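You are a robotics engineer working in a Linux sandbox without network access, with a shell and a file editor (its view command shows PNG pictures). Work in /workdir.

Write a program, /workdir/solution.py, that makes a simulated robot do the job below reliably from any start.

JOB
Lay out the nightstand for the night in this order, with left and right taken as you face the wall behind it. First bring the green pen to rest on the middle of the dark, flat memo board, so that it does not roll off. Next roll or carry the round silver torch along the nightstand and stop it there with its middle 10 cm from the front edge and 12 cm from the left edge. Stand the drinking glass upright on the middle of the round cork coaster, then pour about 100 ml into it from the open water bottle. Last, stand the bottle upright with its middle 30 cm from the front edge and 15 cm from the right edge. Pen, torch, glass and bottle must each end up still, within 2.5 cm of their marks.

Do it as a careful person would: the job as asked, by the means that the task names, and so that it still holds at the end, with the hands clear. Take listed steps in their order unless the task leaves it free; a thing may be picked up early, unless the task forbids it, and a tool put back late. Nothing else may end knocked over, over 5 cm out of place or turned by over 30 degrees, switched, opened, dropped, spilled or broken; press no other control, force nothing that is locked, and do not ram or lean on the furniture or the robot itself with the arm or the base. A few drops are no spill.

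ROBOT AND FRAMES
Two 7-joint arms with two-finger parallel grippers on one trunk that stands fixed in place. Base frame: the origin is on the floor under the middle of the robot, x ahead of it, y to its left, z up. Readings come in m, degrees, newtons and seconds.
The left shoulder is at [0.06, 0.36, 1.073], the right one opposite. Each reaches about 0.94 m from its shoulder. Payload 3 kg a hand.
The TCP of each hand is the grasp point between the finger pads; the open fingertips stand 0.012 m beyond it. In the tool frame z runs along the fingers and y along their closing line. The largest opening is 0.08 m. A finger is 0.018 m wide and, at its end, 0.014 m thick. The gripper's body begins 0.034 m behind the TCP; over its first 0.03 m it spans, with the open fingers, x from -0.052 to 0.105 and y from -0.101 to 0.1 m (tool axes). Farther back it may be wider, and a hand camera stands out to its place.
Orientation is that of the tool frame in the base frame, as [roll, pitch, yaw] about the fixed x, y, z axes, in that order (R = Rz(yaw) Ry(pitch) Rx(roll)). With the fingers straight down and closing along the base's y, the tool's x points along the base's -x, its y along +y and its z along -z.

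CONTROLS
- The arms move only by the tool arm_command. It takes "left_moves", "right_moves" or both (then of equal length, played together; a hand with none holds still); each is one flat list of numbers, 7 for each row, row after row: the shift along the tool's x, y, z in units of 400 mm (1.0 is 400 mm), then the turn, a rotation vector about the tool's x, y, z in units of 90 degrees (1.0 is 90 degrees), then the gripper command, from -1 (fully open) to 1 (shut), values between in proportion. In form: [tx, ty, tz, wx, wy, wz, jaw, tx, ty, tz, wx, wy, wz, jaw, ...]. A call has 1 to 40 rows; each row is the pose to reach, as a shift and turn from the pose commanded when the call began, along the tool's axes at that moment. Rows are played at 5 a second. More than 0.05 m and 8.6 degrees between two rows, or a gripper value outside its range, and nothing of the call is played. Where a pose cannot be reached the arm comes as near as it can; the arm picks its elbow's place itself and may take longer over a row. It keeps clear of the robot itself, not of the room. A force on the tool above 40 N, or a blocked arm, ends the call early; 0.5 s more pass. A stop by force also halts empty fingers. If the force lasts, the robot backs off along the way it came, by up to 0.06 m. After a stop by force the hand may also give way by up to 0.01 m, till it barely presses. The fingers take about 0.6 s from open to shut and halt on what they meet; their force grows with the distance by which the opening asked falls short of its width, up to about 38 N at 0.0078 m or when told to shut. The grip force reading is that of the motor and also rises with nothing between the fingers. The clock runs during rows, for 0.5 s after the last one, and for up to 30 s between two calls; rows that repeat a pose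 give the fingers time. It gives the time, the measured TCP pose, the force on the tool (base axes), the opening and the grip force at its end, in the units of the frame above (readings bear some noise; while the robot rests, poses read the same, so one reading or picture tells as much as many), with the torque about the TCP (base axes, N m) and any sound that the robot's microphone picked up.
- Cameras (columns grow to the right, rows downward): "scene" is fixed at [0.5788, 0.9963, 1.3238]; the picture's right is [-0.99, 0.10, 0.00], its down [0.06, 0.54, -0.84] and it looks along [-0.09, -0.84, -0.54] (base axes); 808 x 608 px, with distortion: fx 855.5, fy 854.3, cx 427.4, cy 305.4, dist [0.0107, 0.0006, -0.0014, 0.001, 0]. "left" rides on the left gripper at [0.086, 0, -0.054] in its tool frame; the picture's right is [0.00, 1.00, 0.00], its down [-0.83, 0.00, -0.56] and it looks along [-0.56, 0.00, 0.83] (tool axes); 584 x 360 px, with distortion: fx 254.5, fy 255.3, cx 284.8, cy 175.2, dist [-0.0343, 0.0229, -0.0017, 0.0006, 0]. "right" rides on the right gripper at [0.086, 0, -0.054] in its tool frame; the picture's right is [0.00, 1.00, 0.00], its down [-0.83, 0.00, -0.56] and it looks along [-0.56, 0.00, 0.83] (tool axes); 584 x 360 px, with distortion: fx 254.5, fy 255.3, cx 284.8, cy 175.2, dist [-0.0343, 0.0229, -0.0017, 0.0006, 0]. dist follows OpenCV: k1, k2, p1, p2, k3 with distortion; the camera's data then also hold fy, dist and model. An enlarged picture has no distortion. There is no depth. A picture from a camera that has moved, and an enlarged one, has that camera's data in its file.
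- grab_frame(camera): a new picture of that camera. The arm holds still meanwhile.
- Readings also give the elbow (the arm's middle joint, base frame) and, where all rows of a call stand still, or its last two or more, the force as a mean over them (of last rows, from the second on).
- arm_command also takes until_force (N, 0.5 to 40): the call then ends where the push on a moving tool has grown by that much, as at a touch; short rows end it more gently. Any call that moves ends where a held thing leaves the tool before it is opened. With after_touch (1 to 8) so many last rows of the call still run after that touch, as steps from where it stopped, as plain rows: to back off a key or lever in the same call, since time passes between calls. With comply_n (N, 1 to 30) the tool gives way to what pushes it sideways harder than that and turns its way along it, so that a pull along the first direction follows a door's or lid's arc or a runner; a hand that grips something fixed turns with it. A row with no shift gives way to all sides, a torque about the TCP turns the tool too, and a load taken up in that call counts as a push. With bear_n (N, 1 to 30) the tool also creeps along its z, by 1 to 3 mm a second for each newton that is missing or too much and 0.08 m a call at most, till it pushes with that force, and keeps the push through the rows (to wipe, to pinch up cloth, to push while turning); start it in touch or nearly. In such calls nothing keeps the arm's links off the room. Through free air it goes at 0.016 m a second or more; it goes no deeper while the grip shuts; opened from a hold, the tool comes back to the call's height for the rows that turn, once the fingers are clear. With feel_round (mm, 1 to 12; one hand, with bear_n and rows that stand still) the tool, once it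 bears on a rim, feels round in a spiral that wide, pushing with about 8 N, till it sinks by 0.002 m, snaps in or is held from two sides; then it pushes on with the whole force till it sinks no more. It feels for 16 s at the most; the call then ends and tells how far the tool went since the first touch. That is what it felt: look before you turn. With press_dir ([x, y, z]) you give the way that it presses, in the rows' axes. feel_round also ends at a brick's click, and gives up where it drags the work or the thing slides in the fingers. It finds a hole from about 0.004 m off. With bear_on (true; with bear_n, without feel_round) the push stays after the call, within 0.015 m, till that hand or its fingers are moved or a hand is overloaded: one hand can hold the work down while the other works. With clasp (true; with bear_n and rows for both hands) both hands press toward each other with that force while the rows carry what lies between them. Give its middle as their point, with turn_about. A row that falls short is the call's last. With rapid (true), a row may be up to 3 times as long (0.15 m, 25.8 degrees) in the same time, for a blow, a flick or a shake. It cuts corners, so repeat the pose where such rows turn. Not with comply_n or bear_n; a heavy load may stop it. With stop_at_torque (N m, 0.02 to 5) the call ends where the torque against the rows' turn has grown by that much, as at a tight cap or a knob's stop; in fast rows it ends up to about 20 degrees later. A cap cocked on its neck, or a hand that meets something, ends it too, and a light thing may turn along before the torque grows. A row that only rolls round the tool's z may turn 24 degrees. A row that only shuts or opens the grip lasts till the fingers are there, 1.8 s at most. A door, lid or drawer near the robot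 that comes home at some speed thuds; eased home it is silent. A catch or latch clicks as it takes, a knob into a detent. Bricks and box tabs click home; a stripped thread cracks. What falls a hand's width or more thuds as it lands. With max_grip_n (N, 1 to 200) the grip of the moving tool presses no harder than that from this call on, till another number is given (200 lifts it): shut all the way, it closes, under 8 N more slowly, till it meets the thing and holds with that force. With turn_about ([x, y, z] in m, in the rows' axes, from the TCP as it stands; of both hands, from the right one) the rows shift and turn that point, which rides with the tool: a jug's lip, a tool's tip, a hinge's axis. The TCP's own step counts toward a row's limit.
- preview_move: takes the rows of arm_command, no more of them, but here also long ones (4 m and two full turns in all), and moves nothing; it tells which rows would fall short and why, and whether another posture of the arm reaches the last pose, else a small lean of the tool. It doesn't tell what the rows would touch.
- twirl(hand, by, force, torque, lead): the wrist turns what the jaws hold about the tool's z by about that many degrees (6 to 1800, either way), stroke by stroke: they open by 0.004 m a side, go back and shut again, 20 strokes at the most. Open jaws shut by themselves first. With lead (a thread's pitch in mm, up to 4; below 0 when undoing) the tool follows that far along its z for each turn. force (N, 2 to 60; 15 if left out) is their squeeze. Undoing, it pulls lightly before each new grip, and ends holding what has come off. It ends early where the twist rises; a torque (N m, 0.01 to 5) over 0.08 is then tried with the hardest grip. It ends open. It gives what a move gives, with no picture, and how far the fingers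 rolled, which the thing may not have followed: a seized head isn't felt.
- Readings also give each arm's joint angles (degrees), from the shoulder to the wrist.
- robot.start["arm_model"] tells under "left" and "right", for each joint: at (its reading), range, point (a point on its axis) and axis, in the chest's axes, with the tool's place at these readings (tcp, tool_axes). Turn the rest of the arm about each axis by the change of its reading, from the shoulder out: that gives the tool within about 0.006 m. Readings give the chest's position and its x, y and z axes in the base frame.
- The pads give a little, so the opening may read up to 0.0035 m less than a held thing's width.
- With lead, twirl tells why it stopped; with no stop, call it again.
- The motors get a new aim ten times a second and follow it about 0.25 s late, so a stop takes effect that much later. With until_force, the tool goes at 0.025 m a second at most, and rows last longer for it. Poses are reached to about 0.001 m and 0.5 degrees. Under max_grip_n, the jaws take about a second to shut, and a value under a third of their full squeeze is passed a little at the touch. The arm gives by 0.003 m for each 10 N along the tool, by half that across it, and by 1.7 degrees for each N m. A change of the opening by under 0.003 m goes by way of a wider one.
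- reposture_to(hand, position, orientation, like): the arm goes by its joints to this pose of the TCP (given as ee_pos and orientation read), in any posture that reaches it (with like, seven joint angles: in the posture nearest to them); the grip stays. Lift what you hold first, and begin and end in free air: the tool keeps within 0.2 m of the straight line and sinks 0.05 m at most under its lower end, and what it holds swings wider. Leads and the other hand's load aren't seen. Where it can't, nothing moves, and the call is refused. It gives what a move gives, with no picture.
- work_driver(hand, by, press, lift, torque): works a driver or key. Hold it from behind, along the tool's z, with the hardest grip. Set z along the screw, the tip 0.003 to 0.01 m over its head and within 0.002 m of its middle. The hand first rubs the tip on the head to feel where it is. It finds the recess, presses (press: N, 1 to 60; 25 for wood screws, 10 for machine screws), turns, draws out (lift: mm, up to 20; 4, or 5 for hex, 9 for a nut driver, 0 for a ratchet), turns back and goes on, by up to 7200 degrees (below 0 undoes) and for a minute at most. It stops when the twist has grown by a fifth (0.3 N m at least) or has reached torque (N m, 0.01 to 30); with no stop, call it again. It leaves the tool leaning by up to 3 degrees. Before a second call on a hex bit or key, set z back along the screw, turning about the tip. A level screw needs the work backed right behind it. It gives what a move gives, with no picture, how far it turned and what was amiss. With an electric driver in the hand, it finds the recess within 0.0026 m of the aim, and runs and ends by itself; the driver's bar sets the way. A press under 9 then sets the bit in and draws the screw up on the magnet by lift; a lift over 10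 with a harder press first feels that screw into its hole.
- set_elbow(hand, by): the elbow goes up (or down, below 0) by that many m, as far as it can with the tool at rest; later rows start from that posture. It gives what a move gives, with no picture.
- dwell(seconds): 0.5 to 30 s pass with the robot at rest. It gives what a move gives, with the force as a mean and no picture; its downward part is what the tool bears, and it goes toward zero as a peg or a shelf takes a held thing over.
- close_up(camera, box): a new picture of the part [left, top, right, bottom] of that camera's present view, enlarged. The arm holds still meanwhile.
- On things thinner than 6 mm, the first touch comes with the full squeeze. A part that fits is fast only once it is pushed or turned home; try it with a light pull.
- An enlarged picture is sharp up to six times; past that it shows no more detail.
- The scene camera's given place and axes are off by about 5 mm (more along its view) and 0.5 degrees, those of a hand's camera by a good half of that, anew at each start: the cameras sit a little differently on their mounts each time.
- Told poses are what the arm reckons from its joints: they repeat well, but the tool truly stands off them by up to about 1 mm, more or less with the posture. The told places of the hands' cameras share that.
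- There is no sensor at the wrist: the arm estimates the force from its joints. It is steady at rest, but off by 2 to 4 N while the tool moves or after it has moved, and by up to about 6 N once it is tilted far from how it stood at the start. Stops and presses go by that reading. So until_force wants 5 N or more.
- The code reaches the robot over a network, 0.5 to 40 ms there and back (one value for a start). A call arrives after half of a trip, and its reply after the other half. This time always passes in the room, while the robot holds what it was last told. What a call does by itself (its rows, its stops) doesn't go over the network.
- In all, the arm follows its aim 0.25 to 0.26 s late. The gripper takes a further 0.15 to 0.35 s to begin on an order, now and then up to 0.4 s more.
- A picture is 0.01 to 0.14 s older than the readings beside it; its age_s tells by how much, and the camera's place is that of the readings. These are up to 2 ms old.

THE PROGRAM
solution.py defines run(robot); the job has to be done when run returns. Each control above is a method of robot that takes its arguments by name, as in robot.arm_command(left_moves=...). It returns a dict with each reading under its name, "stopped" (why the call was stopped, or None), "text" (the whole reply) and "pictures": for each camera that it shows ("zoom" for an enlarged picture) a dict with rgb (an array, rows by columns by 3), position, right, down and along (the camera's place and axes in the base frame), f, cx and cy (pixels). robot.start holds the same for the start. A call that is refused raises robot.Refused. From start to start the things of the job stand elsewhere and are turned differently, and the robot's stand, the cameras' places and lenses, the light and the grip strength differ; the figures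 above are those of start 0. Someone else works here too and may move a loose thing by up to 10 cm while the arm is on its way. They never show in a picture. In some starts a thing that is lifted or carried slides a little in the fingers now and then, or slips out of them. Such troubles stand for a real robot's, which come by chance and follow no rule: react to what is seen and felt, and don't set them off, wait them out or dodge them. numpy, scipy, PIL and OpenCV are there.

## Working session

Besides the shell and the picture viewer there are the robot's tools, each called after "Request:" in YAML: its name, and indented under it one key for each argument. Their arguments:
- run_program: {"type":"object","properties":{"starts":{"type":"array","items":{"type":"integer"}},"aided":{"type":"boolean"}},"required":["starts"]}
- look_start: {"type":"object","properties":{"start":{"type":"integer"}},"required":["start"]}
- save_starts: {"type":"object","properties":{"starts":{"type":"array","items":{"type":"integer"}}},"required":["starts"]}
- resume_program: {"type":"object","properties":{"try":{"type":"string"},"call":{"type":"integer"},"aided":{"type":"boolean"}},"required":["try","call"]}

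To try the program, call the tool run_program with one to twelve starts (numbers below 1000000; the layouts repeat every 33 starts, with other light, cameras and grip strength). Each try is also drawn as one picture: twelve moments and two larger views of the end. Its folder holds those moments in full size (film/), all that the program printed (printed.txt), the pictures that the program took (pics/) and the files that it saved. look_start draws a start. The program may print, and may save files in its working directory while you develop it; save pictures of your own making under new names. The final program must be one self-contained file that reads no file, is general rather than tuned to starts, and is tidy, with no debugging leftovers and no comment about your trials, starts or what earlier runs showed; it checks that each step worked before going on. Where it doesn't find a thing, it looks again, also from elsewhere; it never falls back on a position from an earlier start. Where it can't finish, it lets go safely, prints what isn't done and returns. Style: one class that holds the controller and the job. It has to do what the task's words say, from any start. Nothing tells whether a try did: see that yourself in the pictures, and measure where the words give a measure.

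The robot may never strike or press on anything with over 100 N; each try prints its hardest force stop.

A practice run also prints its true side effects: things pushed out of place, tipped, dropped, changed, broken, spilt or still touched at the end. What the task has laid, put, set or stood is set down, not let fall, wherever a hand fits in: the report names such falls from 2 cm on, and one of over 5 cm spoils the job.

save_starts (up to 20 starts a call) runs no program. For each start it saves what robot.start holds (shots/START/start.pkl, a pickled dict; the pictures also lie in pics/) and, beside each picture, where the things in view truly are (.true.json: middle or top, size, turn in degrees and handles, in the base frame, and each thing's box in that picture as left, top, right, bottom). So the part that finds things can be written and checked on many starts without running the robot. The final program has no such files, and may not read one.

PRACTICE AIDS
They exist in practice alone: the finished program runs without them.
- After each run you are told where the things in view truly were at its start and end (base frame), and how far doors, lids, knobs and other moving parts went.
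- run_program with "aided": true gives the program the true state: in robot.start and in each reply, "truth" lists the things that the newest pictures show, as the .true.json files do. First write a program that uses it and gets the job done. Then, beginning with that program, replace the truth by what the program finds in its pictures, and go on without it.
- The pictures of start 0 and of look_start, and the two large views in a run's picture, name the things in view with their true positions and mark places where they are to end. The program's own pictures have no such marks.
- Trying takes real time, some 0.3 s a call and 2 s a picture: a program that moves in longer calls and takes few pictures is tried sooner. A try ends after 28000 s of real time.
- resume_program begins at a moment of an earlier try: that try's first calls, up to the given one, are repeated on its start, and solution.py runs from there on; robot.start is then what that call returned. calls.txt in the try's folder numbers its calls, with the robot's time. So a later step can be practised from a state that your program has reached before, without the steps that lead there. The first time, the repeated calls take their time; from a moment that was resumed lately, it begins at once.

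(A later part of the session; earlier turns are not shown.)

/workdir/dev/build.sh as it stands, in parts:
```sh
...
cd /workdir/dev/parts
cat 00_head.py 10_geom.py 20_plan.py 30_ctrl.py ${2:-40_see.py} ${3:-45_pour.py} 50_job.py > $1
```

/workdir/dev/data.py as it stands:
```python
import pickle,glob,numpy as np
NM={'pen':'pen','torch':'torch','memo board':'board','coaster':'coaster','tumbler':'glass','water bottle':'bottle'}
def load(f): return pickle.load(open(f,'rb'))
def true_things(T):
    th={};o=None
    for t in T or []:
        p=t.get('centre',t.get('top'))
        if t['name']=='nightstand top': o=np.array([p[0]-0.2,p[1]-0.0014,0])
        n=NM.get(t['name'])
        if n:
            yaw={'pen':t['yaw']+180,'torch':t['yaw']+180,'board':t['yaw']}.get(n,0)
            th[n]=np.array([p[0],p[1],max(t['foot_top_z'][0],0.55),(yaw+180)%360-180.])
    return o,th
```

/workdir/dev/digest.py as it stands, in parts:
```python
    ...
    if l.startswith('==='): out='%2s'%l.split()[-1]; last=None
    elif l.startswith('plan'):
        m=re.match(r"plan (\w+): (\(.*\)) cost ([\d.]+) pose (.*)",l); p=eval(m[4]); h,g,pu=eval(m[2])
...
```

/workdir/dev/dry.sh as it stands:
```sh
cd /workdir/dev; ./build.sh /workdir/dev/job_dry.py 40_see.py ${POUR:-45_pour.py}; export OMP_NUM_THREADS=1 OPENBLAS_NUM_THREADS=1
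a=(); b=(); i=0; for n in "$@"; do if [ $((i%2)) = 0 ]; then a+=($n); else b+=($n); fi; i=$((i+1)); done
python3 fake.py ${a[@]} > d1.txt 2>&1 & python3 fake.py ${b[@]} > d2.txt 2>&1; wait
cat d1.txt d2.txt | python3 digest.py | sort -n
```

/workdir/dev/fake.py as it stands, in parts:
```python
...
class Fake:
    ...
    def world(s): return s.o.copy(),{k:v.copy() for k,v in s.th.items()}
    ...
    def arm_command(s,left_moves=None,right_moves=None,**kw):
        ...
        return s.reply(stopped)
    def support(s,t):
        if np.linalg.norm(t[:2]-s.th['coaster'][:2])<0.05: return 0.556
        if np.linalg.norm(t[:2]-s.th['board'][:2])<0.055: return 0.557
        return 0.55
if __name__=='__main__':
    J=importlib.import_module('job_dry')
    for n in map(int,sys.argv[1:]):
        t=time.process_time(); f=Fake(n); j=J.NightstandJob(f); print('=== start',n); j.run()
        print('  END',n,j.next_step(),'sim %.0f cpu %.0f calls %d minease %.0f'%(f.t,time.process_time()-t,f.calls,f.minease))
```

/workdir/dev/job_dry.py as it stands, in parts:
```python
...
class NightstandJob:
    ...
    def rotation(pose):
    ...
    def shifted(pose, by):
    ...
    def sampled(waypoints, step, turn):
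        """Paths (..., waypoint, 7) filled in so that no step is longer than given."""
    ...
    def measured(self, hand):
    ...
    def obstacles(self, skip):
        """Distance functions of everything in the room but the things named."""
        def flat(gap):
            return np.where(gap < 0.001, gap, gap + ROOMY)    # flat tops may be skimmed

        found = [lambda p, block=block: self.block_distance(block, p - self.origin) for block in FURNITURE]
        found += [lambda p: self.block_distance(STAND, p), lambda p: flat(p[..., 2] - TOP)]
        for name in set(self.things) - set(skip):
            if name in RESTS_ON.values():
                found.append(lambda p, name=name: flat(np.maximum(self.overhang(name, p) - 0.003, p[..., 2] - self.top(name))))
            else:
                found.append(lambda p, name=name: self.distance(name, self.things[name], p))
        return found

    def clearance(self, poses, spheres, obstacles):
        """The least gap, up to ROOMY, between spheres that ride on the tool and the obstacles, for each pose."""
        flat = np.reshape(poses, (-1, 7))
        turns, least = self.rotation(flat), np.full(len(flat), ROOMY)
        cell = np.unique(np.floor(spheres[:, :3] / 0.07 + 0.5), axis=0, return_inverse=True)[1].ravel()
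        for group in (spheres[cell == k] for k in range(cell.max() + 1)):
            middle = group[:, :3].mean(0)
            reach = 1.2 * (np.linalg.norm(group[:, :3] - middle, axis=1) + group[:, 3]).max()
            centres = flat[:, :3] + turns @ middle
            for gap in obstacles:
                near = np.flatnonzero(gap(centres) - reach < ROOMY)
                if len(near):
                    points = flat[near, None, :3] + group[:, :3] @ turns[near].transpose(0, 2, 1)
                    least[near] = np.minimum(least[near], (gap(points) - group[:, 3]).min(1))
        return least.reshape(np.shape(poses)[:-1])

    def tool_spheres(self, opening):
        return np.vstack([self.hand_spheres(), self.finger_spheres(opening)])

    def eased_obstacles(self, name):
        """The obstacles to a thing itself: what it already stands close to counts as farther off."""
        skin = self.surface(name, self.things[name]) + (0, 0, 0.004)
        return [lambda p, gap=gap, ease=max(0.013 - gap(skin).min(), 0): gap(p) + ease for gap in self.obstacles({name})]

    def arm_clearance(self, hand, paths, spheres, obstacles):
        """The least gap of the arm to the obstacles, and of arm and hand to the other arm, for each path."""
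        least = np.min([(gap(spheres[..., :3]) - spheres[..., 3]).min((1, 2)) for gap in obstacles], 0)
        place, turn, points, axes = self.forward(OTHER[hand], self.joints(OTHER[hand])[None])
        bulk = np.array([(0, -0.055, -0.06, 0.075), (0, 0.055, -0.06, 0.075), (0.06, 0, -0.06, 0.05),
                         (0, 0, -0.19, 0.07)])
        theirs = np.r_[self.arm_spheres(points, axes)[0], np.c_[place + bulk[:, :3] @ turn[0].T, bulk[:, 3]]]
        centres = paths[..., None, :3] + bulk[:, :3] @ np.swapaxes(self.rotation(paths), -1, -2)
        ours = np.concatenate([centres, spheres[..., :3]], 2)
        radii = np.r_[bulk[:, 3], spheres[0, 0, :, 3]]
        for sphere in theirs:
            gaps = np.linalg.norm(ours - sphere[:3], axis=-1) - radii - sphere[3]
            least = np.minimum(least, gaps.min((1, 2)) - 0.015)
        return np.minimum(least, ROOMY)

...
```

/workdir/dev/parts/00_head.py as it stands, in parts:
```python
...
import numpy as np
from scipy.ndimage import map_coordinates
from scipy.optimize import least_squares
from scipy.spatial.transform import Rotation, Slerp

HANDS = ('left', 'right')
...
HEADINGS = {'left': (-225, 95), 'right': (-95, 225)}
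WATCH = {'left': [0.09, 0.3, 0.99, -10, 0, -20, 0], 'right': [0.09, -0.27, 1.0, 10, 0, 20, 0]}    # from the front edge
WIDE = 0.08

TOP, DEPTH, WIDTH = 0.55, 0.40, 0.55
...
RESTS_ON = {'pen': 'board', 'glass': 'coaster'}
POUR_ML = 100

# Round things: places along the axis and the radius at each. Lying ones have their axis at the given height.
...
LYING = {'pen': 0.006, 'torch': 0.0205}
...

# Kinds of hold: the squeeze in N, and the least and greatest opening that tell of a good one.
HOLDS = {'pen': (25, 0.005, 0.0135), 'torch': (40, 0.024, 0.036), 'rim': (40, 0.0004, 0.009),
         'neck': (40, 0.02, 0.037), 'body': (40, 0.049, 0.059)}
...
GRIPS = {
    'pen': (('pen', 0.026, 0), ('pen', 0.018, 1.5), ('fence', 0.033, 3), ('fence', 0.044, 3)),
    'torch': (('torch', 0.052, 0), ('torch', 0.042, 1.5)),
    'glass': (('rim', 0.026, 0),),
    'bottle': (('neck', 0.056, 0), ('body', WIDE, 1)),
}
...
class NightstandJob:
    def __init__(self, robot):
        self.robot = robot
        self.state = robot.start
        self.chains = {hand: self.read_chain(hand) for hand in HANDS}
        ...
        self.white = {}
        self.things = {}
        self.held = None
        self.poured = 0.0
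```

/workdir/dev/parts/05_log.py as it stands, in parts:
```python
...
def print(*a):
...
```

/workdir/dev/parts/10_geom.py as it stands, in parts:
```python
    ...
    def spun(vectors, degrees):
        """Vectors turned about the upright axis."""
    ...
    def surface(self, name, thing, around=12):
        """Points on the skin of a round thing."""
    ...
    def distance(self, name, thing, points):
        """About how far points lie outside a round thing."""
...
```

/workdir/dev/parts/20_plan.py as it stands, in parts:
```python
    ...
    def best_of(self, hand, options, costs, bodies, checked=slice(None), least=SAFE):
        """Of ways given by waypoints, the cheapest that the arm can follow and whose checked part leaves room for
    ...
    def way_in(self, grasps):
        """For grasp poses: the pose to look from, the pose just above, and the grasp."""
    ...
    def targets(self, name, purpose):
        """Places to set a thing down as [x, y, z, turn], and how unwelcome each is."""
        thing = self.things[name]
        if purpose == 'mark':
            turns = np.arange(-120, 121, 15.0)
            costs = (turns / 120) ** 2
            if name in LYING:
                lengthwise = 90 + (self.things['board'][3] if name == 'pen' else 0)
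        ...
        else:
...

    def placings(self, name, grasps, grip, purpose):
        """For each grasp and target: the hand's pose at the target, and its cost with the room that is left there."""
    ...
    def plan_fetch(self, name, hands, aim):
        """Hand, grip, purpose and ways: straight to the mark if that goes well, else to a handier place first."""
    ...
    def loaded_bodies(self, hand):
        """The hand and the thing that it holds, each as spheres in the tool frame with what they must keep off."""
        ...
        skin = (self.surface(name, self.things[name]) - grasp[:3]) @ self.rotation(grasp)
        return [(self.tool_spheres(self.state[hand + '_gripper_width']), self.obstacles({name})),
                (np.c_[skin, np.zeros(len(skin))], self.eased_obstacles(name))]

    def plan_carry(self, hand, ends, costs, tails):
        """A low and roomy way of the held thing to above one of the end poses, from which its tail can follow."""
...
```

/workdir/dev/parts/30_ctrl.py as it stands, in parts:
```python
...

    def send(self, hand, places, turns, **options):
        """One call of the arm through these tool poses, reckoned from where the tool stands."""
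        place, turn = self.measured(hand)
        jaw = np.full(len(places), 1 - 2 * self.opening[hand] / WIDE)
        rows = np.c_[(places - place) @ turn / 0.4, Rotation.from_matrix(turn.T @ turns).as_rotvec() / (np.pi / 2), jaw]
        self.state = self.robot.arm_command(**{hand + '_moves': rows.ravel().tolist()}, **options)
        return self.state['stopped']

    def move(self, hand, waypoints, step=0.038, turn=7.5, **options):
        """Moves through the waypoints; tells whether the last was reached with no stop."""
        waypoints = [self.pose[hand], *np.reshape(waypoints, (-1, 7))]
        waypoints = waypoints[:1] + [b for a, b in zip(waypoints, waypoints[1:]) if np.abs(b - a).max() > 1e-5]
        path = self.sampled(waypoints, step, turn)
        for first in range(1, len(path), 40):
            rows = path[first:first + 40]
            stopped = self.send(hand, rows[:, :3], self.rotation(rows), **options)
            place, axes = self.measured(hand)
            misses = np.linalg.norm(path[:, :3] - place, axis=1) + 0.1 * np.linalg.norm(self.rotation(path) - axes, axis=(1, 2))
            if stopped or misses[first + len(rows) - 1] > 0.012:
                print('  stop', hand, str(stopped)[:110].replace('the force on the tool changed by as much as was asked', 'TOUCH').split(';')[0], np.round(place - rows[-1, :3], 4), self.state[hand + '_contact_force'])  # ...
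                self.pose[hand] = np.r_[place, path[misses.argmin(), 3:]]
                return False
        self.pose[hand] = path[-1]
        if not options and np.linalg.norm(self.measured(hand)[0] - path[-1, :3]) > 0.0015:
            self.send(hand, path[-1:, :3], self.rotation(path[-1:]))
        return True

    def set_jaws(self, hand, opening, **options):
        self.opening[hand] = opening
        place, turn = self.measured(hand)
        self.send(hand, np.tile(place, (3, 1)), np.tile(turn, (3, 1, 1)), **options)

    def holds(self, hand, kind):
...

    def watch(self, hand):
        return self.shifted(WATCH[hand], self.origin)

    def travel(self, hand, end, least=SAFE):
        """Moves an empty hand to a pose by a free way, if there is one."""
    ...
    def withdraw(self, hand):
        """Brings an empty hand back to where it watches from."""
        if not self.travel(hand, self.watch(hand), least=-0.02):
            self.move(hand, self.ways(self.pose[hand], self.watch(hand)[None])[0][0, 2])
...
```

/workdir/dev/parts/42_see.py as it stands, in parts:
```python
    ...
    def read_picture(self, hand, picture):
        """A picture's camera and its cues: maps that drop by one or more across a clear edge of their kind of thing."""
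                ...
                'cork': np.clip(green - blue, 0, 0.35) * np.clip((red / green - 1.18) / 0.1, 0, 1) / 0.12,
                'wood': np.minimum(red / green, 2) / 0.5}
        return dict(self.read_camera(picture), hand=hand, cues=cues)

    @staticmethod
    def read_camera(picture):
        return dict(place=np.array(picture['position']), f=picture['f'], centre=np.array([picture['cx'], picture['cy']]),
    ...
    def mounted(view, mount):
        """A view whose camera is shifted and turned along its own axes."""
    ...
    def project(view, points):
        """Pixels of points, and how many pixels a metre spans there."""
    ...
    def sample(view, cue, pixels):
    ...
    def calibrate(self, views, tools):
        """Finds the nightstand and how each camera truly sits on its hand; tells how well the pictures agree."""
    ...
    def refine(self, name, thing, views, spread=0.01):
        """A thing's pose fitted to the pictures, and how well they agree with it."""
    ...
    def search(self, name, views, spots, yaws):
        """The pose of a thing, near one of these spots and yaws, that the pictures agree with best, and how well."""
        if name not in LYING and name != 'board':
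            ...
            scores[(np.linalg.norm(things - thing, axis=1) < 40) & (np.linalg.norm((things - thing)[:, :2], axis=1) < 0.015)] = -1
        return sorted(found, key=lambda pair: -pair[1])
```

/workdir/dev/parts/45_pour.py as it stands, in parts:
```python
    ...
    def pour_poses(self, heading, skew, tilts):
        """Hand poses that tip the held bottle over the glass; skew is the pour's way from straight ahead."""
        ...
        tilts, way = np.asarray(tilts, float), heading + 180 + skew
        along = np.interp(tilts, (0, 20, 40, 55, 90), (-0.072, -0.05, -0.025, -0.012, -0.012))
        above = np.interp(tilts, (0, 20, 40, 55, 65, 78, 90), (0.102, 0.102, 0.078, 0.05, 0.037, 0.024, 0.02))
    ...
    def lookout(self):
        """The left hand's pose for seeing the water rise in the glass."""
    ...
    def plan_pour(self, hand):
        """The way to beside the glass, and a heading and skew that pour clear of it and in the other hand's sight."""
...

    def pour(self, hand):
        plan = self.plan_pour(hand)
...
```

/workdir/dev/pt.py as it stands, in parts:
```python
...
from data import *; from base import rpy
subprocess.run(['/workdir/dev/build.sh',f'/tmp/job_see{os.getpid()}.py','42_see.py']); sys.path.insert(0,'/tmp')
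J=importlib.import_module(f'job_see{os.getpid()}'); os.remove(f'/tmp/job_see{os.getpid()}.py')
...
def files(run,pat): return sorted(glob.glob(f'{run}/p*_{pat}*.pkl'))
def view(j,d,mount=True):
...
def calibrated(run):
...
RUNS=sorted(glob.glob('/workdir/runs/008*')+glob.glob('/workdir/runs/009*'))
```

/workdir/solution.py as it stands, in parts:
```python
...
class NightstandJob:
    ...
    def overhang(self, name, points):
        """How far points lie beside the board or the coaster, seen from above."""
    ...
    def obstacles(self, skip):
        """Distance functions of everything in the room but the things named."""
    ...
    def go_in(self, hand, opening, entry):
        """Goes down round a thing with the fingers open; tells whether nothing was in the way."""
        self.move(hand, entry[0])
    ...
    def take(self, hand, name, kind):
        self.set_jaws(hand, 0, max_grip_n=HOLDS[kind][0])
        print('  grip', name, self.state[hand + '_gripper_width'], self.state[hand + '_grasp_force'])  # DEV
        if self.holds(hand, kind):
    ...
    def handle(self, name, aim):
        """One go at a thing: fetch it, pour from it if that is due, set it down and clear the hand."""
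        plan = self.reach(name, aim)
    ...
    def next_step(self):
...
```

```bash
cd /workdir/dev/parts; cp -r ../parts ../parts_v1
python3 - <<'E'
import re
h=open('00_head.py').read()
h=h.replace("from scipy.ndimage import map_coordinates","from scipy.ndimage import gaussian_filter1d, map_coordinates")
h=h.replace("import Rotation, Slerp","import Rotation")
h=h.replace("""WATCH = {'left': [0.09, 0.3, 0.99, -10, 0, -20, 0], 'right': [0.09, -0.27, 1.0, 10, 0, 20, 0]}    # from the front edge
""","""# Poses from which the hands overlook the nightstand, counted from its front edge; they wait at the first pair.
STATIONS = [{'left': [0.09, 0.3, 0.99, -10, 0, -20, 0], 'right': [0.09, -0.27, 1.0, 10, 0, 20, 0]},
            {'left': [0.07, 0.19, 1.0, -5, 0, -8, 0], 'right': [0.07, -0.16, 1.0, 5, 0, 8, 0]},
            {'left': [0.17, 0.24, 0.98, -10, -18, -14, 0], 'right': [0.17, -0.2, 0.98, 10, -18, 14, 0]}]
""")
h=h.replace("""POUR_ML = 100
""","""ON_MARK = 0.015
POUR_ML, POUR_SLACK = 100, 15
GLASS_FLOOR, GLASS_BORE, GLASS_TAPER = 0.01, 0.0325, 0.0485    # inside: height, radius there, and its growth with height
TILT_YIELD = ((69, 74, 79, 82.5, 86), (0, 33, 68, 104, 145))    # ml that have run out of the bottle at these tilts
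""")
h=h.replace("""# Kinds of hold:""","""# How well pictures must agree with a thing: at a new place, at a place where it was seen before, and from near by.
SURE, SURE_AGAIN = 0.6, 0.35
SURE_NEAR = {'board': 0.38, 'coaster': 0.45, 'pen': 0.6, 'torch': 0.42, 'bottle': 0.45, 'glass': 0.55}

# Kinds of hold:""")
h=h.replace("""        self.held = None
        self.poured = 0.0
""","""        self.unseen = list(SURE_NEAR)
        self.doubted = {}
        self.held = None
        self.poured = 0.0
""")
open('00_head.py','w').write(h)

c=open('30_ctrl.py').read()
a=c.index("    def send("); b=c.index("    def set_jaws(")
c=c[:a]+'''    def send(self, hand, places, turns, **options):
        """One call of the arm through these tool poses, reckoned from where the tool stands."""
        place, turn = self.measured(hand)
        rows = np.c_[(places - place) @ turn / 0.4, Rotation.from_matrix(turn.T @ turns).as_rotvec() / (np.pi / 2)]
        lead = int(max(np.linalg.norm(rows[0, :3]) / 0.11, np.linalg.norm(rows[0, 3:]) / 0.088))
        rows = np.r_[np.linspace(0, rows[0], lead + 2)[1:-1], rows][:40]
        rows = np.insert(rows, 6, 1 - 2 * self.opening[hand] / WIDE, 1)
        self.state = self.robot.arm_command(**{hand + '_moves': rows.ravel().tolist()}, **options)
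        return self.state['stopped']

    def move(self, hand, waypoints, step=0.038, turn=7, exact=True, **options):
        """Moves through the waypoints; tells whether the last was reached with no stop."""
        waypoints = [self.pose[hand], *np.reshape(waypoints, (-1, 7))]
        waypoints = waypoints[:1] + [b for a, b in zip(waypoints, waypoints[1:]) if np.abs(b - a).max() > 1e-5]
        path = self.sampled(waypoints, step, turn)
        for first in range(1, len(path), 38):
            rows = path[first:first + 38]
            stopped = self.send(hand, rows[:, :3], self.rotation(rows), **options)
            place, axes = self.measured(hand)
            misses = np.linalg.norm(path[:, :3] - place, axis=1) + 0.1 * np.linalg.norm(self.rotation(path) - axes, axis=(1, 2))
            if stopped or misses[first + len(rows) - 1] > 0.012:
                print('  stop', hand, str(stopped)[:110].replace('the force on the tool changed by as much as was asked', 'TOUCH').split(';')[0], np.round(place - rows[-1, :3], 4), self.state[hand + '_contact_force'])  # DEV
                self.pose[hand] = np.r_[place, path[misses.argmin(), 3:]]
                return False
        self.pose[hand] = path[-1]
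        if exact and not options and np.linalg.norm(self.measured(hand)[0] - path[-1, :3]) > 0.0015:
            self.send(hand, path[-1:, :3], self.rotation(path[-1:]))
        return True

'''+c[b:]
c=c.replace('''    def watch(self, hand):
        return self.shifted(WATCH[hand], self.origin)
''','''    def watch(self, hand, station=0):
        return self.shifted(STATIONS[station][hand], self.origin)
''')
c=c.replace('''        """Brings an empty hand back to where it watches from."""
''','''        """Brings an empty hand back to where it waits."""
''')
open('30_ctrl.py','w').write(c)

s=open('42_see.py').read()
s=s.replace("""                'wood': np.minimum(red / green, 2) / 0.5}
""","""                'wood': np.minimum(red / green, 2) / 0.5,
                'near water': blue / green, 'far water': green / red}
""")
s=s.replace('''    @staticmethod
    def read_camera(picture):''','''    def view(self, hand, points=None, margin=0.0):
        """A new picture of a hand's camera, enlarged to the given points and a margin round them."""
        camera = self.camera(hand)
        low, high = np.zeros(2), np.array(camera['rgb'].shape[1::-1])
        if points is not None:
            pixels = self.project(self.read_camera(camera), points)[0]
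            pad = margin * np.ptp(pixels, axis=0).max()
            low, high = np.clip(pixels.min(0) - pad, 0, high - 40), np.clip(pixels.max(0) + pad, 40, high)
        picture = self.robot.close_up(camera=hand, box=np.r_[low, high].astype(int).tolist())['pictures']['zoom']
        return self.mounted(self.read_picture(hand, picture), self.mounts[hand])

    @staticmethod
    def read_camera(picture):''')
s=s.replace('''        """The pose of a thing, near one of these spots and yaws, that the pictures agree with best, and how well."""''','''        """The few poses of a thing, near these spots and yaws, that the pictures agree with best, and how well."""''')
s=s.replace('''        return sorted(found, key=lambda pair: -pair[1])''','''        return found

    @staticmethod
    def same_place(name, thing, other, within=0.01):
        period = 180 if name == 'board' else 360
        turn = abs((thing[3] - other[3] + period / 2) % period - period / 2) if name in ('board', *LYING) else 0
        return np.linalg.norm((thing - other)[:2]) < within and turn < 15

    def likeliest(self, name, views, spots, yaws, before):
        """A thing's best pose, how well the pictures agree with it, and whether it is the one seen before."""
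        found = [(thing, agreement, before is not None and self.same_place(name, thing, before))
                 for thing, agreement in self.search(name, views, spots, yaws)]
        return max(found, key=lambda each: each[1] + 0.08 * each[2])

    def find_nightstand(self):
        """Takes the hands to their stations over the nightstand; tells whether it was found."""
        for _ in range(4):
            before, self.mounts = self.origin, {hand: np.zeros(6) for hand in HANDS}
            for hand in HANDS:
                self.move(hand, self.watch(hand))
            agreement = self.calibrate([self.view(hand) for hand in HANDS], [self.measured(hand) for hand in HANDS])
            print('  calib', np.round(self.origin, 4), np.round(agreement, 2))  # DEV
            if np.linalg.norm(self.origin - before) < 0.015 and agreement > 0.4:
                return True
        return False

    def survey(self):
        """Finds each thing with both hands' cameras, and looks from elsewhere for those that stay in doubt."""
        corners = self.origin + np.array([(-0.02, -0.3, TOP), (-0.02, 0.3, TOP), (0.41, -0.28, TOP), (0.3, 0.25, TOP),
                                          (0.4, -0.15, 0.73), (0.4, 0.07, 0.73)])
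        spots = self.origin[:2] + list(product(np.arange(0, DEPTH, 0.004), np.arange(-WIDTH / 2, WIDTH / 2, 0.004)))
        self.unseen, guesses = list(SURE_NEAR), dict(self.things)
        for station in range(len(STATIONS)):
            for hand in HANDS if station else ():
                self.travel(hand, self.watch(hand, station))
            views = [self.view(hand, corners) for hand in HANDS]
            for name in list(self.unseen):
                yaws = np.arange(0, 180 if name == 'board' else 360, 7.5)
                guesses[name], agreement, again = self.likeliest(name, views, spots, yaws, guesses.get(name))
                self.note(name, guesses[name], agreement, again)  # DEV
                if agreement > (SURE_AGAIN if again else SURE):
                    self.things[name] = guesses[name]
                    self.unseen.remove(name)
            if not self.unseen:
                break
        for hand in HANDS if station else ():
            self.withdraw(hand)

    def look_closely(self, hand, name):
        """Checks a thing from near by and follows it if it has shifted. Tells whether it is known where it is: a
        place that fails the check counts once a survey has found the thing there again."""
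        known, grid = self.things[name], np.array(list(product(np.arange(-0.04, 0.041, 0.004), repeat=2)))
        thing, agreement, again = self.likeliest(name, [self.view(hand)], known[:2] + grid, known[3] + np.arange(-30, 31, 7.5), known)
        self.note(name, thing, agreement, again, 'near')  # DEV
        if agreement > (SURE_NEAR[name] if again else SURE):
            known = np.r_[known[:3], thing[3]]
            self.things[name] = (thing + known) / 2 if again else thing
            return True
        doubted, self.doubted[name] = self.doubted.get(name), known
        return doubted is not None and self.same_place(name, known, doubted, 0.006)
''')
open('42_see.py','w').write(s)

p=open('20_plan.py').read()
p=p.replace('''        thing = self.things[name]
        if purpose == 'mark':
''','''        thing = self.things[name]
        if purpose == 'back':
            return np.r_[thing[:3], 0][None], np.zeros(1)
        if purpose == 'mark':
''')
open('20_plan.py','w').write(p)
E
grep -n "WATCH" *.py
```

```text
(no output)
```

```bash
cd /workdir/dev/parts
python3 - <<'E'
p=open('45_pour.py').read()
a=p.index("    def pour(self, hand):")
p=p[:a]+'''    def water(self):
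        """Millilitres in the glass, from the water's edge on its near and its far wall; None if that does not show."""
        view = self.view('left', self.surface('glass', self.things['glass']), 0.15)
        foot, depths = self.refine('glass', self.things['glass'], [view], 0.003)[0][:3], np.arange(0.003, 0.06, 0.00025)
        radii, (x, y, _), drops = GLASS_BORE + GLASS_TAPER * depths, view['place'] - foot, []
        wall = np.c_[radii, 0 * depths, GLASS_FLOOR + depths][:, None]
        for side, cue in ((0, 'near water'), (180, 'far water')):
            arcs = foot + self.spun(wall, np.degrees(np.arctan2(y, x)) + side + np.linspace(-50, 50, 60))
            shown = self.sample(view, cue, self.project(view, arcs)[0])
            drops.append(np.nan_to_num(shown[:-8] - shown[8:]).mean(1))
        edge = gaussian_filter1d(drops[0] + np.minimum(*drops), 4)
        volumes = 1e6 * np.pi * (radii[4:-4] ** 3 - GLASS_BORE ** 3) / (3 * GLASS_TAPER)
        print('  water %.0f edge %.3f other %.3f' % (volumes[edge.argmax()], edge.max(), edge[np.abs(volumes - volumes[edge.argmax()]) > 15].max()))  # DEV
        return volumes[edge.argmax()] if edge.max() > 0.03 else None

    def tilt(self, hand, way, start, end):
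        """Turns the held bottle from one tilt to another, slowly where water runs; tells whether that went well."""
        tilts = np.linspace(start, end, 2 + int(abs(end - start) / 4))[1:]
        gentle = 0 < end - start < 10
        return self.move(hand, self.pour_poses(*way, tilts), step=0.012, turn=1 if gentle else 4.5) and self.holds(hand, 'body')

    def tip(self, hand, way):
        """Tips the bottle step by step till the glass holds enough, tips it back and looks at the level once more."""
        tilt, goal = 0, TILT_YIELD[0][0] + 1
        while goal > tilt and self.tilt(hand, way, tilt, goal):
            tilt, self.state = goal, self.robot.dwell(seconds=1.5)
            self.poured = self.water() or max(self.poured, np.interp(tilt, *TILT_YIELD))
            print('  tilt %.1f poured %.0f' % (tilt, self.poured))  # DEV
            if self.poured < POUR_ML - 4:
                goal = min(tilt + np.clip((POUR_ML - self.poured) / 11, 0.4, 4), 88)
        if self.holds(hand, 'body'):
            self.tilt(hand, way, max(np.hypot(*self.pose[hand][5:]), 1), 0)
        self.poured = self.water() or self.poured

    def pour(self, hand):
        """Brings the held bottle beside the glass and, if that still stands on its mark, pours into it."""
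        plan = self.plan_pour(hand)
        if plan is None or not self.carry(hand, 'body', plan[0]):
            return
        self.travel('left', self.lookout())
        tilting = self.pour_poses(*plan[1], np.arange(0, 87, 8.6))[None]
        if self.best_of(hand, tilting, np.zeros(1), self.loaded_bodies(hand)[:1], least=0)[1] is None:
            print('  pour plan FARLOOK')  # DEV
            self.withdraw('left')
        glass = self.things['glass']
        if self.look_closely('left', 'glass') and self.same_place('glass', glass, self.things['glass']):
            self.tip(hand, plan[1])
        self.withdraw('left')

'''
p=p.replace("(-0.072, -0.05, -0.025, -0.012, -0.012))","(-0.072, -0.05, -0.025, -0.011, -0.007))")
open('45_pour.py','w').write(p)
E
cat > 50_job.py <<'E'
    # ---------------------------------------------------------------- handling a thing

    def reach(self, name, aim, plan):
        """Brings a hand before a thing, looking again until thing and plan agree; gives the last plan, or None."""
        hand = plan[0]
        for _ in range(4):
            if not (self.move(hand, plan[3]) and self.look_closely(hand, name)):
                break
            plan = self.plan_fetch(name, [hand], aim)
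            if not plan:
                break
            change = np.abs(plan[4][0] - self.pose[hand])
            if change[:3].max() < 0.02 and change[3:].max() < 13:
                return plan
        return None

    def go_in(self, hand, opening, entry):
        """Goes down round a thing with the fingers open; tells whether nothing was in the way."""
        self.move(hand, entry[0])
        self.set_jaws(hand, opening)
        return self.move(hand, entry[1], step=0.015) and self.move(hand, entry[2], step=0.005, until_force=8)

    def take(self, hand, name, kind):
        self.set_jaws(hand, 0, max_grip_n=HOLDS[kind][0])
        print('  grip', name, self.state[hand + '_gripper_width'], self.state[hand + '_grasp_force'])  # DEV
        if self.holds(hand, kind):
            self.held = name, self.pose[hand]
        return self.held is not None

    def let_go(self, hand, opening):
        self.set_jaws(hand, opening)
        self.held = None
        self.move(hand, self.way_in(self.pose[hand])[1::-1], step=0.012)
        self.opening[hand] = WIDE

    def set_down(self, hand, height):
        """Lowers the held thing till it stands: near the height reckoned for the hand, or where it will sink no more."""
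        end = np.r_[self.pose[hand][:2], height - 0.004, self.pose[hand][3:]]
        for _ in range(4):
            before = self.pose[hand][2]
            self.move(hand, end, step=0.002, until_force=6)
            if self.pose[hand][2] < height + 0.004 or self.pose[hand][2] > before - 0.0015:
                break
        self.move(hand, self.shifted(self.pose[hand], (0, 0, 0.0015)), exact=False)
        print('  eased', self.state[hand + '_contact_force'], np.round(self.measured(hand)[0][2] - height, 4))  # DEV

    def carry(self, hand, kind, way):
        return self.move(hand, way[1], step=0.005) and self.move(hand, way[2:], step=0.014, turn=5) and self.holds(hand, kind)

    def deliver(self, hand, grip, purpose):
        """Carries the held thing to its target, looks whether what it is to rest on is still there, and sets it down."""
        name, grasp = self.held
        height = grasp[2]
        for looks in range(5):
            places, costs = self.placings(name, grasp[None], grip, purpose)
            plan = len(costs[0]) and self.plan_carry(hand, places[0], costs[0], self.way_in(places[0])[:, ::-2])
            if plan:
                height, mark = places[0, plan[1], 2], self.mark(name)
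                if not self.carry(hand, grip[0], plan[0]) or purpose != 'mark' or name not in RESTS_ON:
                    break
                if self.look_closely(hand, RESTS_ON[name]) and looks < 3:
                    if np.linalg.norm(self.mark(name) - mark) < 0.004:
                        break
                    continue
            purpose = 'back'
        if self.holds(hand, grip[0]):
            self.set_down(hand, height)
        self.things[name] = self.foot(hand)

    def handle(self, name, aim, plan):
        """One go at a thing: fetch it, pour from it if that is due, set it down and clear the hand."""
        hand, plan = plan[0], self.reach(name, aim, plan)
        if plan:
            _, grip, purpose, _, entry = plan
            if self.go_in(hand, grip[1], entry):
                self.detours[name] += purpose != 'mark'
                if purpose == 'drag':
                    places, costs = self.placings(name, entry[2:], grip, purpose)
                    self.move(hand, places[0, costs.argmin()], step=0.004, until_force=10)
                elif self.take(hand, name, grip[0]):
                    if (aim, purpose) == ('pour', 'mark'):
                        self.pour(hand)
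                    if self.holds(hand, grip[0]):
                        self.deliver(hand, grip, purpose)
            self.let_go(hand, grip[1])
        self.withdraw(hand)

    # ---------------------------------------------------------------- the job

    def miss(self, name):
        return np.linalg.norm((self.things[name][:3] - self.mark(name))[:2])

    def open_steps(self):
        """The steps that are not seen to be done, in their order."""
        done = {name: {name, RESTS_ON.get(name, name)} <= set(self.things) and self.miss(name) < ON_MARK for name in GRIPS}
        done['pour'] = self.poured > POUR_ML - POUR_SLACK
        return [step for step in STEPS if not done[step]]

    def choose(self, step):
        """The thing to handle next, the aim and the plan: the step's own thing, or else one that is in its way."""
        name, aim = ('bottle', 'pour') if step == 'pour' else (step, 'mark')
        plan = self.plan_fetch(name, HANDS, aim)
        if plan and (plan[2] == 'mark' or self.detours[name] < 2 and not self.crowding(name)):
            return name, aim, plan
        later = set(STEPS[STEPS.index(step):]) & set(GRIPS) - {name}
        for other in self.crowding(name) or sorted(later, key=lambda other: np.linalg.norm((self.things[other] - self.things[name])[:2])):
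            clearing = other in later and self.detours[other] < 2 and self.plan_fetch(other, HANDS, 'aside')
            if clearing:
                return other, 'aside', clearing
        return (name, aim, plan) if plan and self.detours[name] < 4 else None

    def crowding(self, name):
        """The loose things that stand on or hard by a thing's mark."""
        targets = self.targets(name, 'mark')[0]
        skins = np.array([self.surface(name, target + [0, 0, 0, self.things[name][3]]) for target in targets])
        return [other for other in GRIPS if other != name and self.distance(other, self.things[other], skins).min(1).max() < 0.01]

    def work(self):
        """Surveys and handles a thing in turn till all is done; gives the reason if it cannot go on."""
        if not self.find_nightstand():
            return 'the nightstand was not found'
        for goes in range(MOST_GOES + 1):
            self.survey()
            steps = self.open_steps()
            print(f"t={self.state['time_s']:.0f} open: {steps}")  # DEV
            if not steps or goes == MOST_GOES:
                break
            needed = {'glass', 'bottle'} if steps[0] == 'pour' else {steps[0], RESTS_ON.get(steps[0])}
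            missing = [name for name in self.unseen if name in needed or name not in self.things]
            if missing:
                return 'not found: ' + ', '.join(missing)
            choice = self.choose(steps[0])
            if not choice:
                return 'no safe way was found'
            self.handle(*choice)
        return 'too many goes failed' if steps else None

    def stand_down(self):
        """Puts down what a hand still holds, and clears both hands."""
        for hand in HANDS:
            if self.held and not self.opening[hand]:
                name, grasp = self.held
                self.move(hand, np.r_[self.pose[hand][:4], grasp[4:]], step=0.01, turn=4)
                self.set_down(hand, grasp[2] - self.things[name][2] + TOP)
                self.let_go(hand, min(self.state[hand + '_gripper_width'] + 0.025, WIDE))
            self.withdraw(hand)

    def run(self):
        try:
            trouble = self.work()
        except self.robot.Refused as refusal:
            trouble = f'a call was refused: {refusal}'
            self.stand_down()
        if trouble:
            print(f"Not done: {', '.join(self.open_steps())} ({trouble}).")
        else:
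            print(f'Done; the glass holds about {self.poured:.0f} ml.')
        if self.unseen:
            print('Not seen at the last look:', ', '.join(self.unseen))


def run(robot):
    NightstandJob(robot).run()
E
python3 - <<'E'
h=open('00_head.py').read()
h=h.replace("ON_MARK = 0.015\n","STEPS = ('pen', 'torch', 'glass', 'pour', 'bottle')\nON_MARK, MOST_GOES = 0.015, 16\n")
h=h.replace("        self.doubted = {}\n","        self.doubted = {}\n        self.detours = dict.fromkeys(GRIPS, 0)\n")
open('00_head.py','w').write(h)
E
cat > 70_logged.py <<'E'


import builtins, pickle, time


def print(*a):
    with open('log.txt', 'a') as f:
        builtins.print(*a, file=f)


class Logged(NightstandJob):
    truth = {}
    count = 0

    def absorb(self, reply):
        NM = {'pen': 'pen', 'torch': 'torch', 'memo board': 'board', 'coaster': 'coaster', 'tumbler': 'glass', 'water bottle': 'bottle'}
        for t in reply.get('truth') or []:
            p, name = t.get('centre', t.get('top')), NM.get(t['name'])
            if t['name'] == 'nightstand top':
                self.true_origin = np.array([p[0] - 0.2, p[1] - 0.0014, 0])
            if name:
                yaw = {'pen': t['yaw'] + 180, 'torch': t['yaw'] + 180, 'board': t['yaw']}.get(name, 0)
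                new = np.array([p[0], p[1], max(t['foot_top_z'][0], TOP), (yaw + 180) % 360 - 180.])
                old = self.truth.get(name)
                if self.held and self.held[0] == name:
                    hand = [h for h in HANDS if not self.opening[h]][0]
                    place, turn = self.measured(hand)
                    mid = np.r_[p[:2], np.mean(t['foot_top_z'])]
                    print('  inhand', name, np.round((mid - place) @ turn * 1000).tolist(), 'tilt', t.get('tilt'))
                    new = None
                elif old is not None and name != getattr(self, 'last', None) and (np.linalg.norm(new[:3] - old[:3]) > 0.003 or name not in LYING and t.get('tilt')):
                    print('  MOVED', name, np.round(new - old, 3).tolist(), 'tilt', t.get('tilt'))
                self.truth[name] = new

    def take(self, hand, name, kind):
        self.truth[name] = None
        return super().take(hand, name, kind)

    def view(self, hand, points=None, margin=0.0):
        close_up = self.robot.close_up
        outer = self

        class Spy:
            def __getattr__(s, k):
                return getattr(robot, k)

            def close_up(s, **kw):
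                s.reply = close_up(**kw)
                return s.reply
        robot, self.robot = self.robot, Spy()
        try:
            view = super().view(hand, points, margin)
            reply = self.robot.reply
        finally:
            self.robot = robot
        import sys
        tag = sys._getframe(1).f_code.co_name
        if tag == '<listcomp>': tag = sys._getframe(2).f_code.co_name
        if tag == 'look_closely': tag = 'near_' + sys._getframe(1).f_locals['name']
        self.count += 1
        state = {k: v for k, v in self.state.items() if k not in ('pictures', 'text', 'truth', 'arm_model')}
        pickle.dump(dict(pic=reply['pictures']['zoom'], truth=reply.get('truth'), camera=hand, tag=tag, state=state, held=self.held, pose=dict(self.pose), mounts=dict(self.mounts), white=dict(self.white),
                         things={k: v.copy() for k, v in self.things.items()}, origin=self.origin), open(f'p{self.count:03d}_{tag}_{hand}.pkl', 'wb'))
        self.absorb(reply)
        return view

    def note(self, name, thing, q, again, kind='far'):
        true, ref = self.truth.get(name), 'T'
        if true is None:
            true, ref = self.things.get(name, thing), 'K'
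        e, per = thing - true, 180 if name == 'board' else 360
        print('  see', kind, name, ref, '%.0f %.0f %.0f q %.0f' % (e[0] * 1000, e[1] * 1000, (e[3] + per / 2) % per - per / 2 if name in ('board', *LYING) else 0, q * 100), 'again' if again else 'new', 'pic', self.count)

    def find_nightstand(self):
        found = super().find_nightstand()
        print('  origin', np.round((self.origin - getattr(self, 'true_origin', np.round((self.origin - (0.39, 0.0236, 0)) / 0.05) * 0.05 + (0.39, 0.0236, 0)))[:2] * 1000, 1).tolist())
        return found


def run(robot):
    try:
        job = Logged(robot)
        job.run()
        print('  END t %.0f cpu %.0f' % (job.state['time_s'], time.process_time()))
    except Exception:
        import traceback
        print(traceback.format_exc())
        raise
E
cd ..; cat > build.sh <<'E'
#!/bin/sh
# usage: build.sh out [see-part]
cd /workdir/dev/parts
cat 00_head.py 10_geom.py 20_plan.py 30_ctrl.py ${2:-42_see.py} 45_pour.py 50_job.py > $1
E
cat > buildlog.sh <<'E'
#!/bin/sh
/workdir/dev/build.sh /workdir/solution.py
cat /workdir/dev/parts/70_logged.py >> /workdir/solution.py
E
cat > t8.py <<'E'
from pt import *
M=load('mounts.pkl')
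for run in RUNS[:4]:
    j,q,ds=calibrated(run); j.mounts={h:M[run,h] for h in j.mounts}
    for f in files(run,'pour'):
        d=load(f); j.things=d['things']; j.view=lambda *a: view(j,d); print(d['tag'],end=''); j.water()
E
python3 t8.py; python3 - <<'E'
import sys; sys.path.insert(0,'/workdir/dev')
from data import *
print({tuple(np.round(true_things(load(f)['truth'])[0],4)) for f in glob.glob('/workdir/runs/00[89]*/p001*')if true_things(load(f)['truth'])[0] is not None})
E
```

```text
pour50  water 83 edge 0.007 other 0.002
pour74  water 29 edge 0.031 other 0.014
pour79  water 68 edge 0.040 other 0.013
pour82  water 106 edge 0.027 other 0.013
pourend  water 109 edge 0.069 other 0.010
pour50  water 13 edge 0.017 other 0.005
pour74  water 35 edge 0.050 other 0.008
pour79  water 66 edge 0.041 other 0.008
pour82  water 104 edge 0.043 other 0.007
pourend  water 104 edge 0.066 other 0.002
pour50  water 48 edge 0.003 other 0.003
pour74  water 34 edge 0.049 other 0.010
pour79  water 67 edge 0.038 other 0.012
pour82  water 106 edge 0.045 other 0.015
pourend  water 108 edge 0.087 other 0.015
pour50  water 94 edge 0.004 other 0.004
pour74  water 30 edge 0.059 other 0.004
pour79  water 73 edge 0.056 other 0.011
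pour82  water 110 edge 0.059 other 0.006
pourend  water 105 edge 0.086 other 0.009
{(np.float64(0.44), np.float64(0.0746), np.float64(0.0)), (np.float64(0.44), np.float64(-0.0244), np.float64(0.0)), (np.float64(0.39), np.float64(0.0756), np.float64(0.0)), (np.float64(0.44), np.float64(0.0256), np.float64(0.0)), (np.float64(0.39), np.float64(-0.0244), np.float64(0.0)), (np.float64(0.39), np.float64(0.0256), np.float64(0.0)), (np.float64(0.44), np.float64(0.0756), np.float64(0.0)), (np.float64(0.44), np.float64(0.0246), np.float64(0.0)), (np.float64(0.39), np.float64(0.0246), np.float64(0.0))}
```

```bash
cd /workdir/dev; sed -i 's/if edge.max() > 0.03 else None/if edge.max() > 0.022 else None/' parts/45_pour.py
cat > parts/40_see.py <<'E'

    # ---------------------------------------------------------------- seeing

    def find_nightstand(self):
        self.survey()
        for hand in HANDS:
            self.move(hand, self.watch(hand))
        return True

    def survey(self):
        self.origin, self.things = self.robot.world()
        self.unseen = []

    def look_closely(self, hand, name):
        things = self.robot.world()[1]
        self.things.update({k: v for k, v in things.items() if not self.held or k != self.held[0]})
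        return True

    def same_place(self, *a):
        return True

E
python3 - <<'E'
f=open('fake.py').read()
f=f.replace("    def support(s,t):","    def dwell(s,seconds): s.t+=seconds; return s.reply()\n    def support(s,t):")
f=f.replace("t=time.process_time(); f=Fake(n); j=J.NightstandJob(f); print('=== start',n); j.run()","""t=time.process_time(); f=Fake(n%100%33 if n>=100 else n); j=J.NightstandJob(f); j.water=lambda:None; print('=== start',n)
        if n>=100: jiggle(f,j,n)
        j.run()""")
f=f.replace("j.next_step()","j.open_steps()")
f=f.replace("if __name__=='__main__':","""def jiggle(f,j,n):
    rng=np.random.default_rng(n); j.survey(); name=['pen','torch','glass','bottle','coaster','board'][n//100%6]
    for _ in range(500):
        a=rng.uniform(0,6.283); t=f.th[name]+np.r_[rng.uniform(0.03,0.1)*np.array([np.cos(a),np.sin(a)]),0,rng.uniform(-15,15)]
        if name=='board': skin=t[:3]+j.spun([(x,y,0.007) for x in np.linspace(-.055,.055,6) for y in np.linspace(-.086,.086,8)],t[3])
        else: skin=j.surface(name,t)+(0,0,0.002)
        loc=skin-f.o
        if loc[:,0].min()<0.005 or loc[:,0].max()>0.4 or np.abs(loc[:,1]).max()>0.27: continue
        if min(g(skin).min() for g in j.obstacles({name}))<0.006: continue
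        if any(j.overhang(k,skin).min()<0.003 for k in('board','coaster') if k!=name): continue
        print('JIG',name,np.round((t[:2]-f.o[:2])*1000).tolist()); f.th[name]=t; return
if __name__=='__main__':""")
open('fake.py','w').write(f)
d=open('digest.py').read()
d=d.replace("    elif l.startswith('plan'):","    elif l.startswith('JIG'): out+=' '+l[4:].replace('.0','')\n    elif l.startswith('Not done'): out='%s !!%s'%(out,l)\n    elif l.startswith('plan'):")
d=d.replace("[:330]","[:420]")
open('digest.py','w').write(d)
E
sed -i 's| ${POUR:-45_pour.py}||' dry.sh; ./dry.sh 0 25 26 14; ./buildlog.sh; python3 -c "import ast;ast.parse(open('/workdir/solution.py').read())"
```

```text
bash: ./dry.sh: Permission denied
```

```bash
cd /workdir/dev; chmod +x *.sh; ./dry.sh 0 25 26 14; ./buildlog.sh
```

```text
 0 | pen R 0.2 h90 p0 c3 | tor L 0.7 h-90 p0 c3 | gla L 0.4 h5 p15 c2 | bot R body 6.2 h186 p-64 c7^26 P[174,35]g10e19v20 c6^26 > [] sim 135 cpu 8
14 | pen L 0.0 h-90 p0 c3 | tor L 0.7 h-90 p0 c2 | gla R 14.5 h35 p28 c10 | bot L neck aside 6.3 h-5 p15 c2 | bot R body 2.1 h144 p-58 c5^26 P[162,50]g10e18v20 c4^26 > [] sim 156 cpu 12
25 | pen L 0.0 h-90 p0 c3 | tor R 0.7 h90 p0 c3 | gla L 1.0 h-25 p28 c3 !!Not done: pour, bottle (no safe way was found). > ['pour', 'bottle'] sim 77 cpu
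26 | pen L drag 7.0 h-135 p-12 | pen L 3.3 h-90 p0 c5 | tor L 0.7 h90 p0 c1 | gla L 0.3 h-75 p15 c2 | bot R body 3.1 h156 p-58 c6^26 P[174,65]g10e22v20 c4^26 > [] sim 151 cpu 10
```

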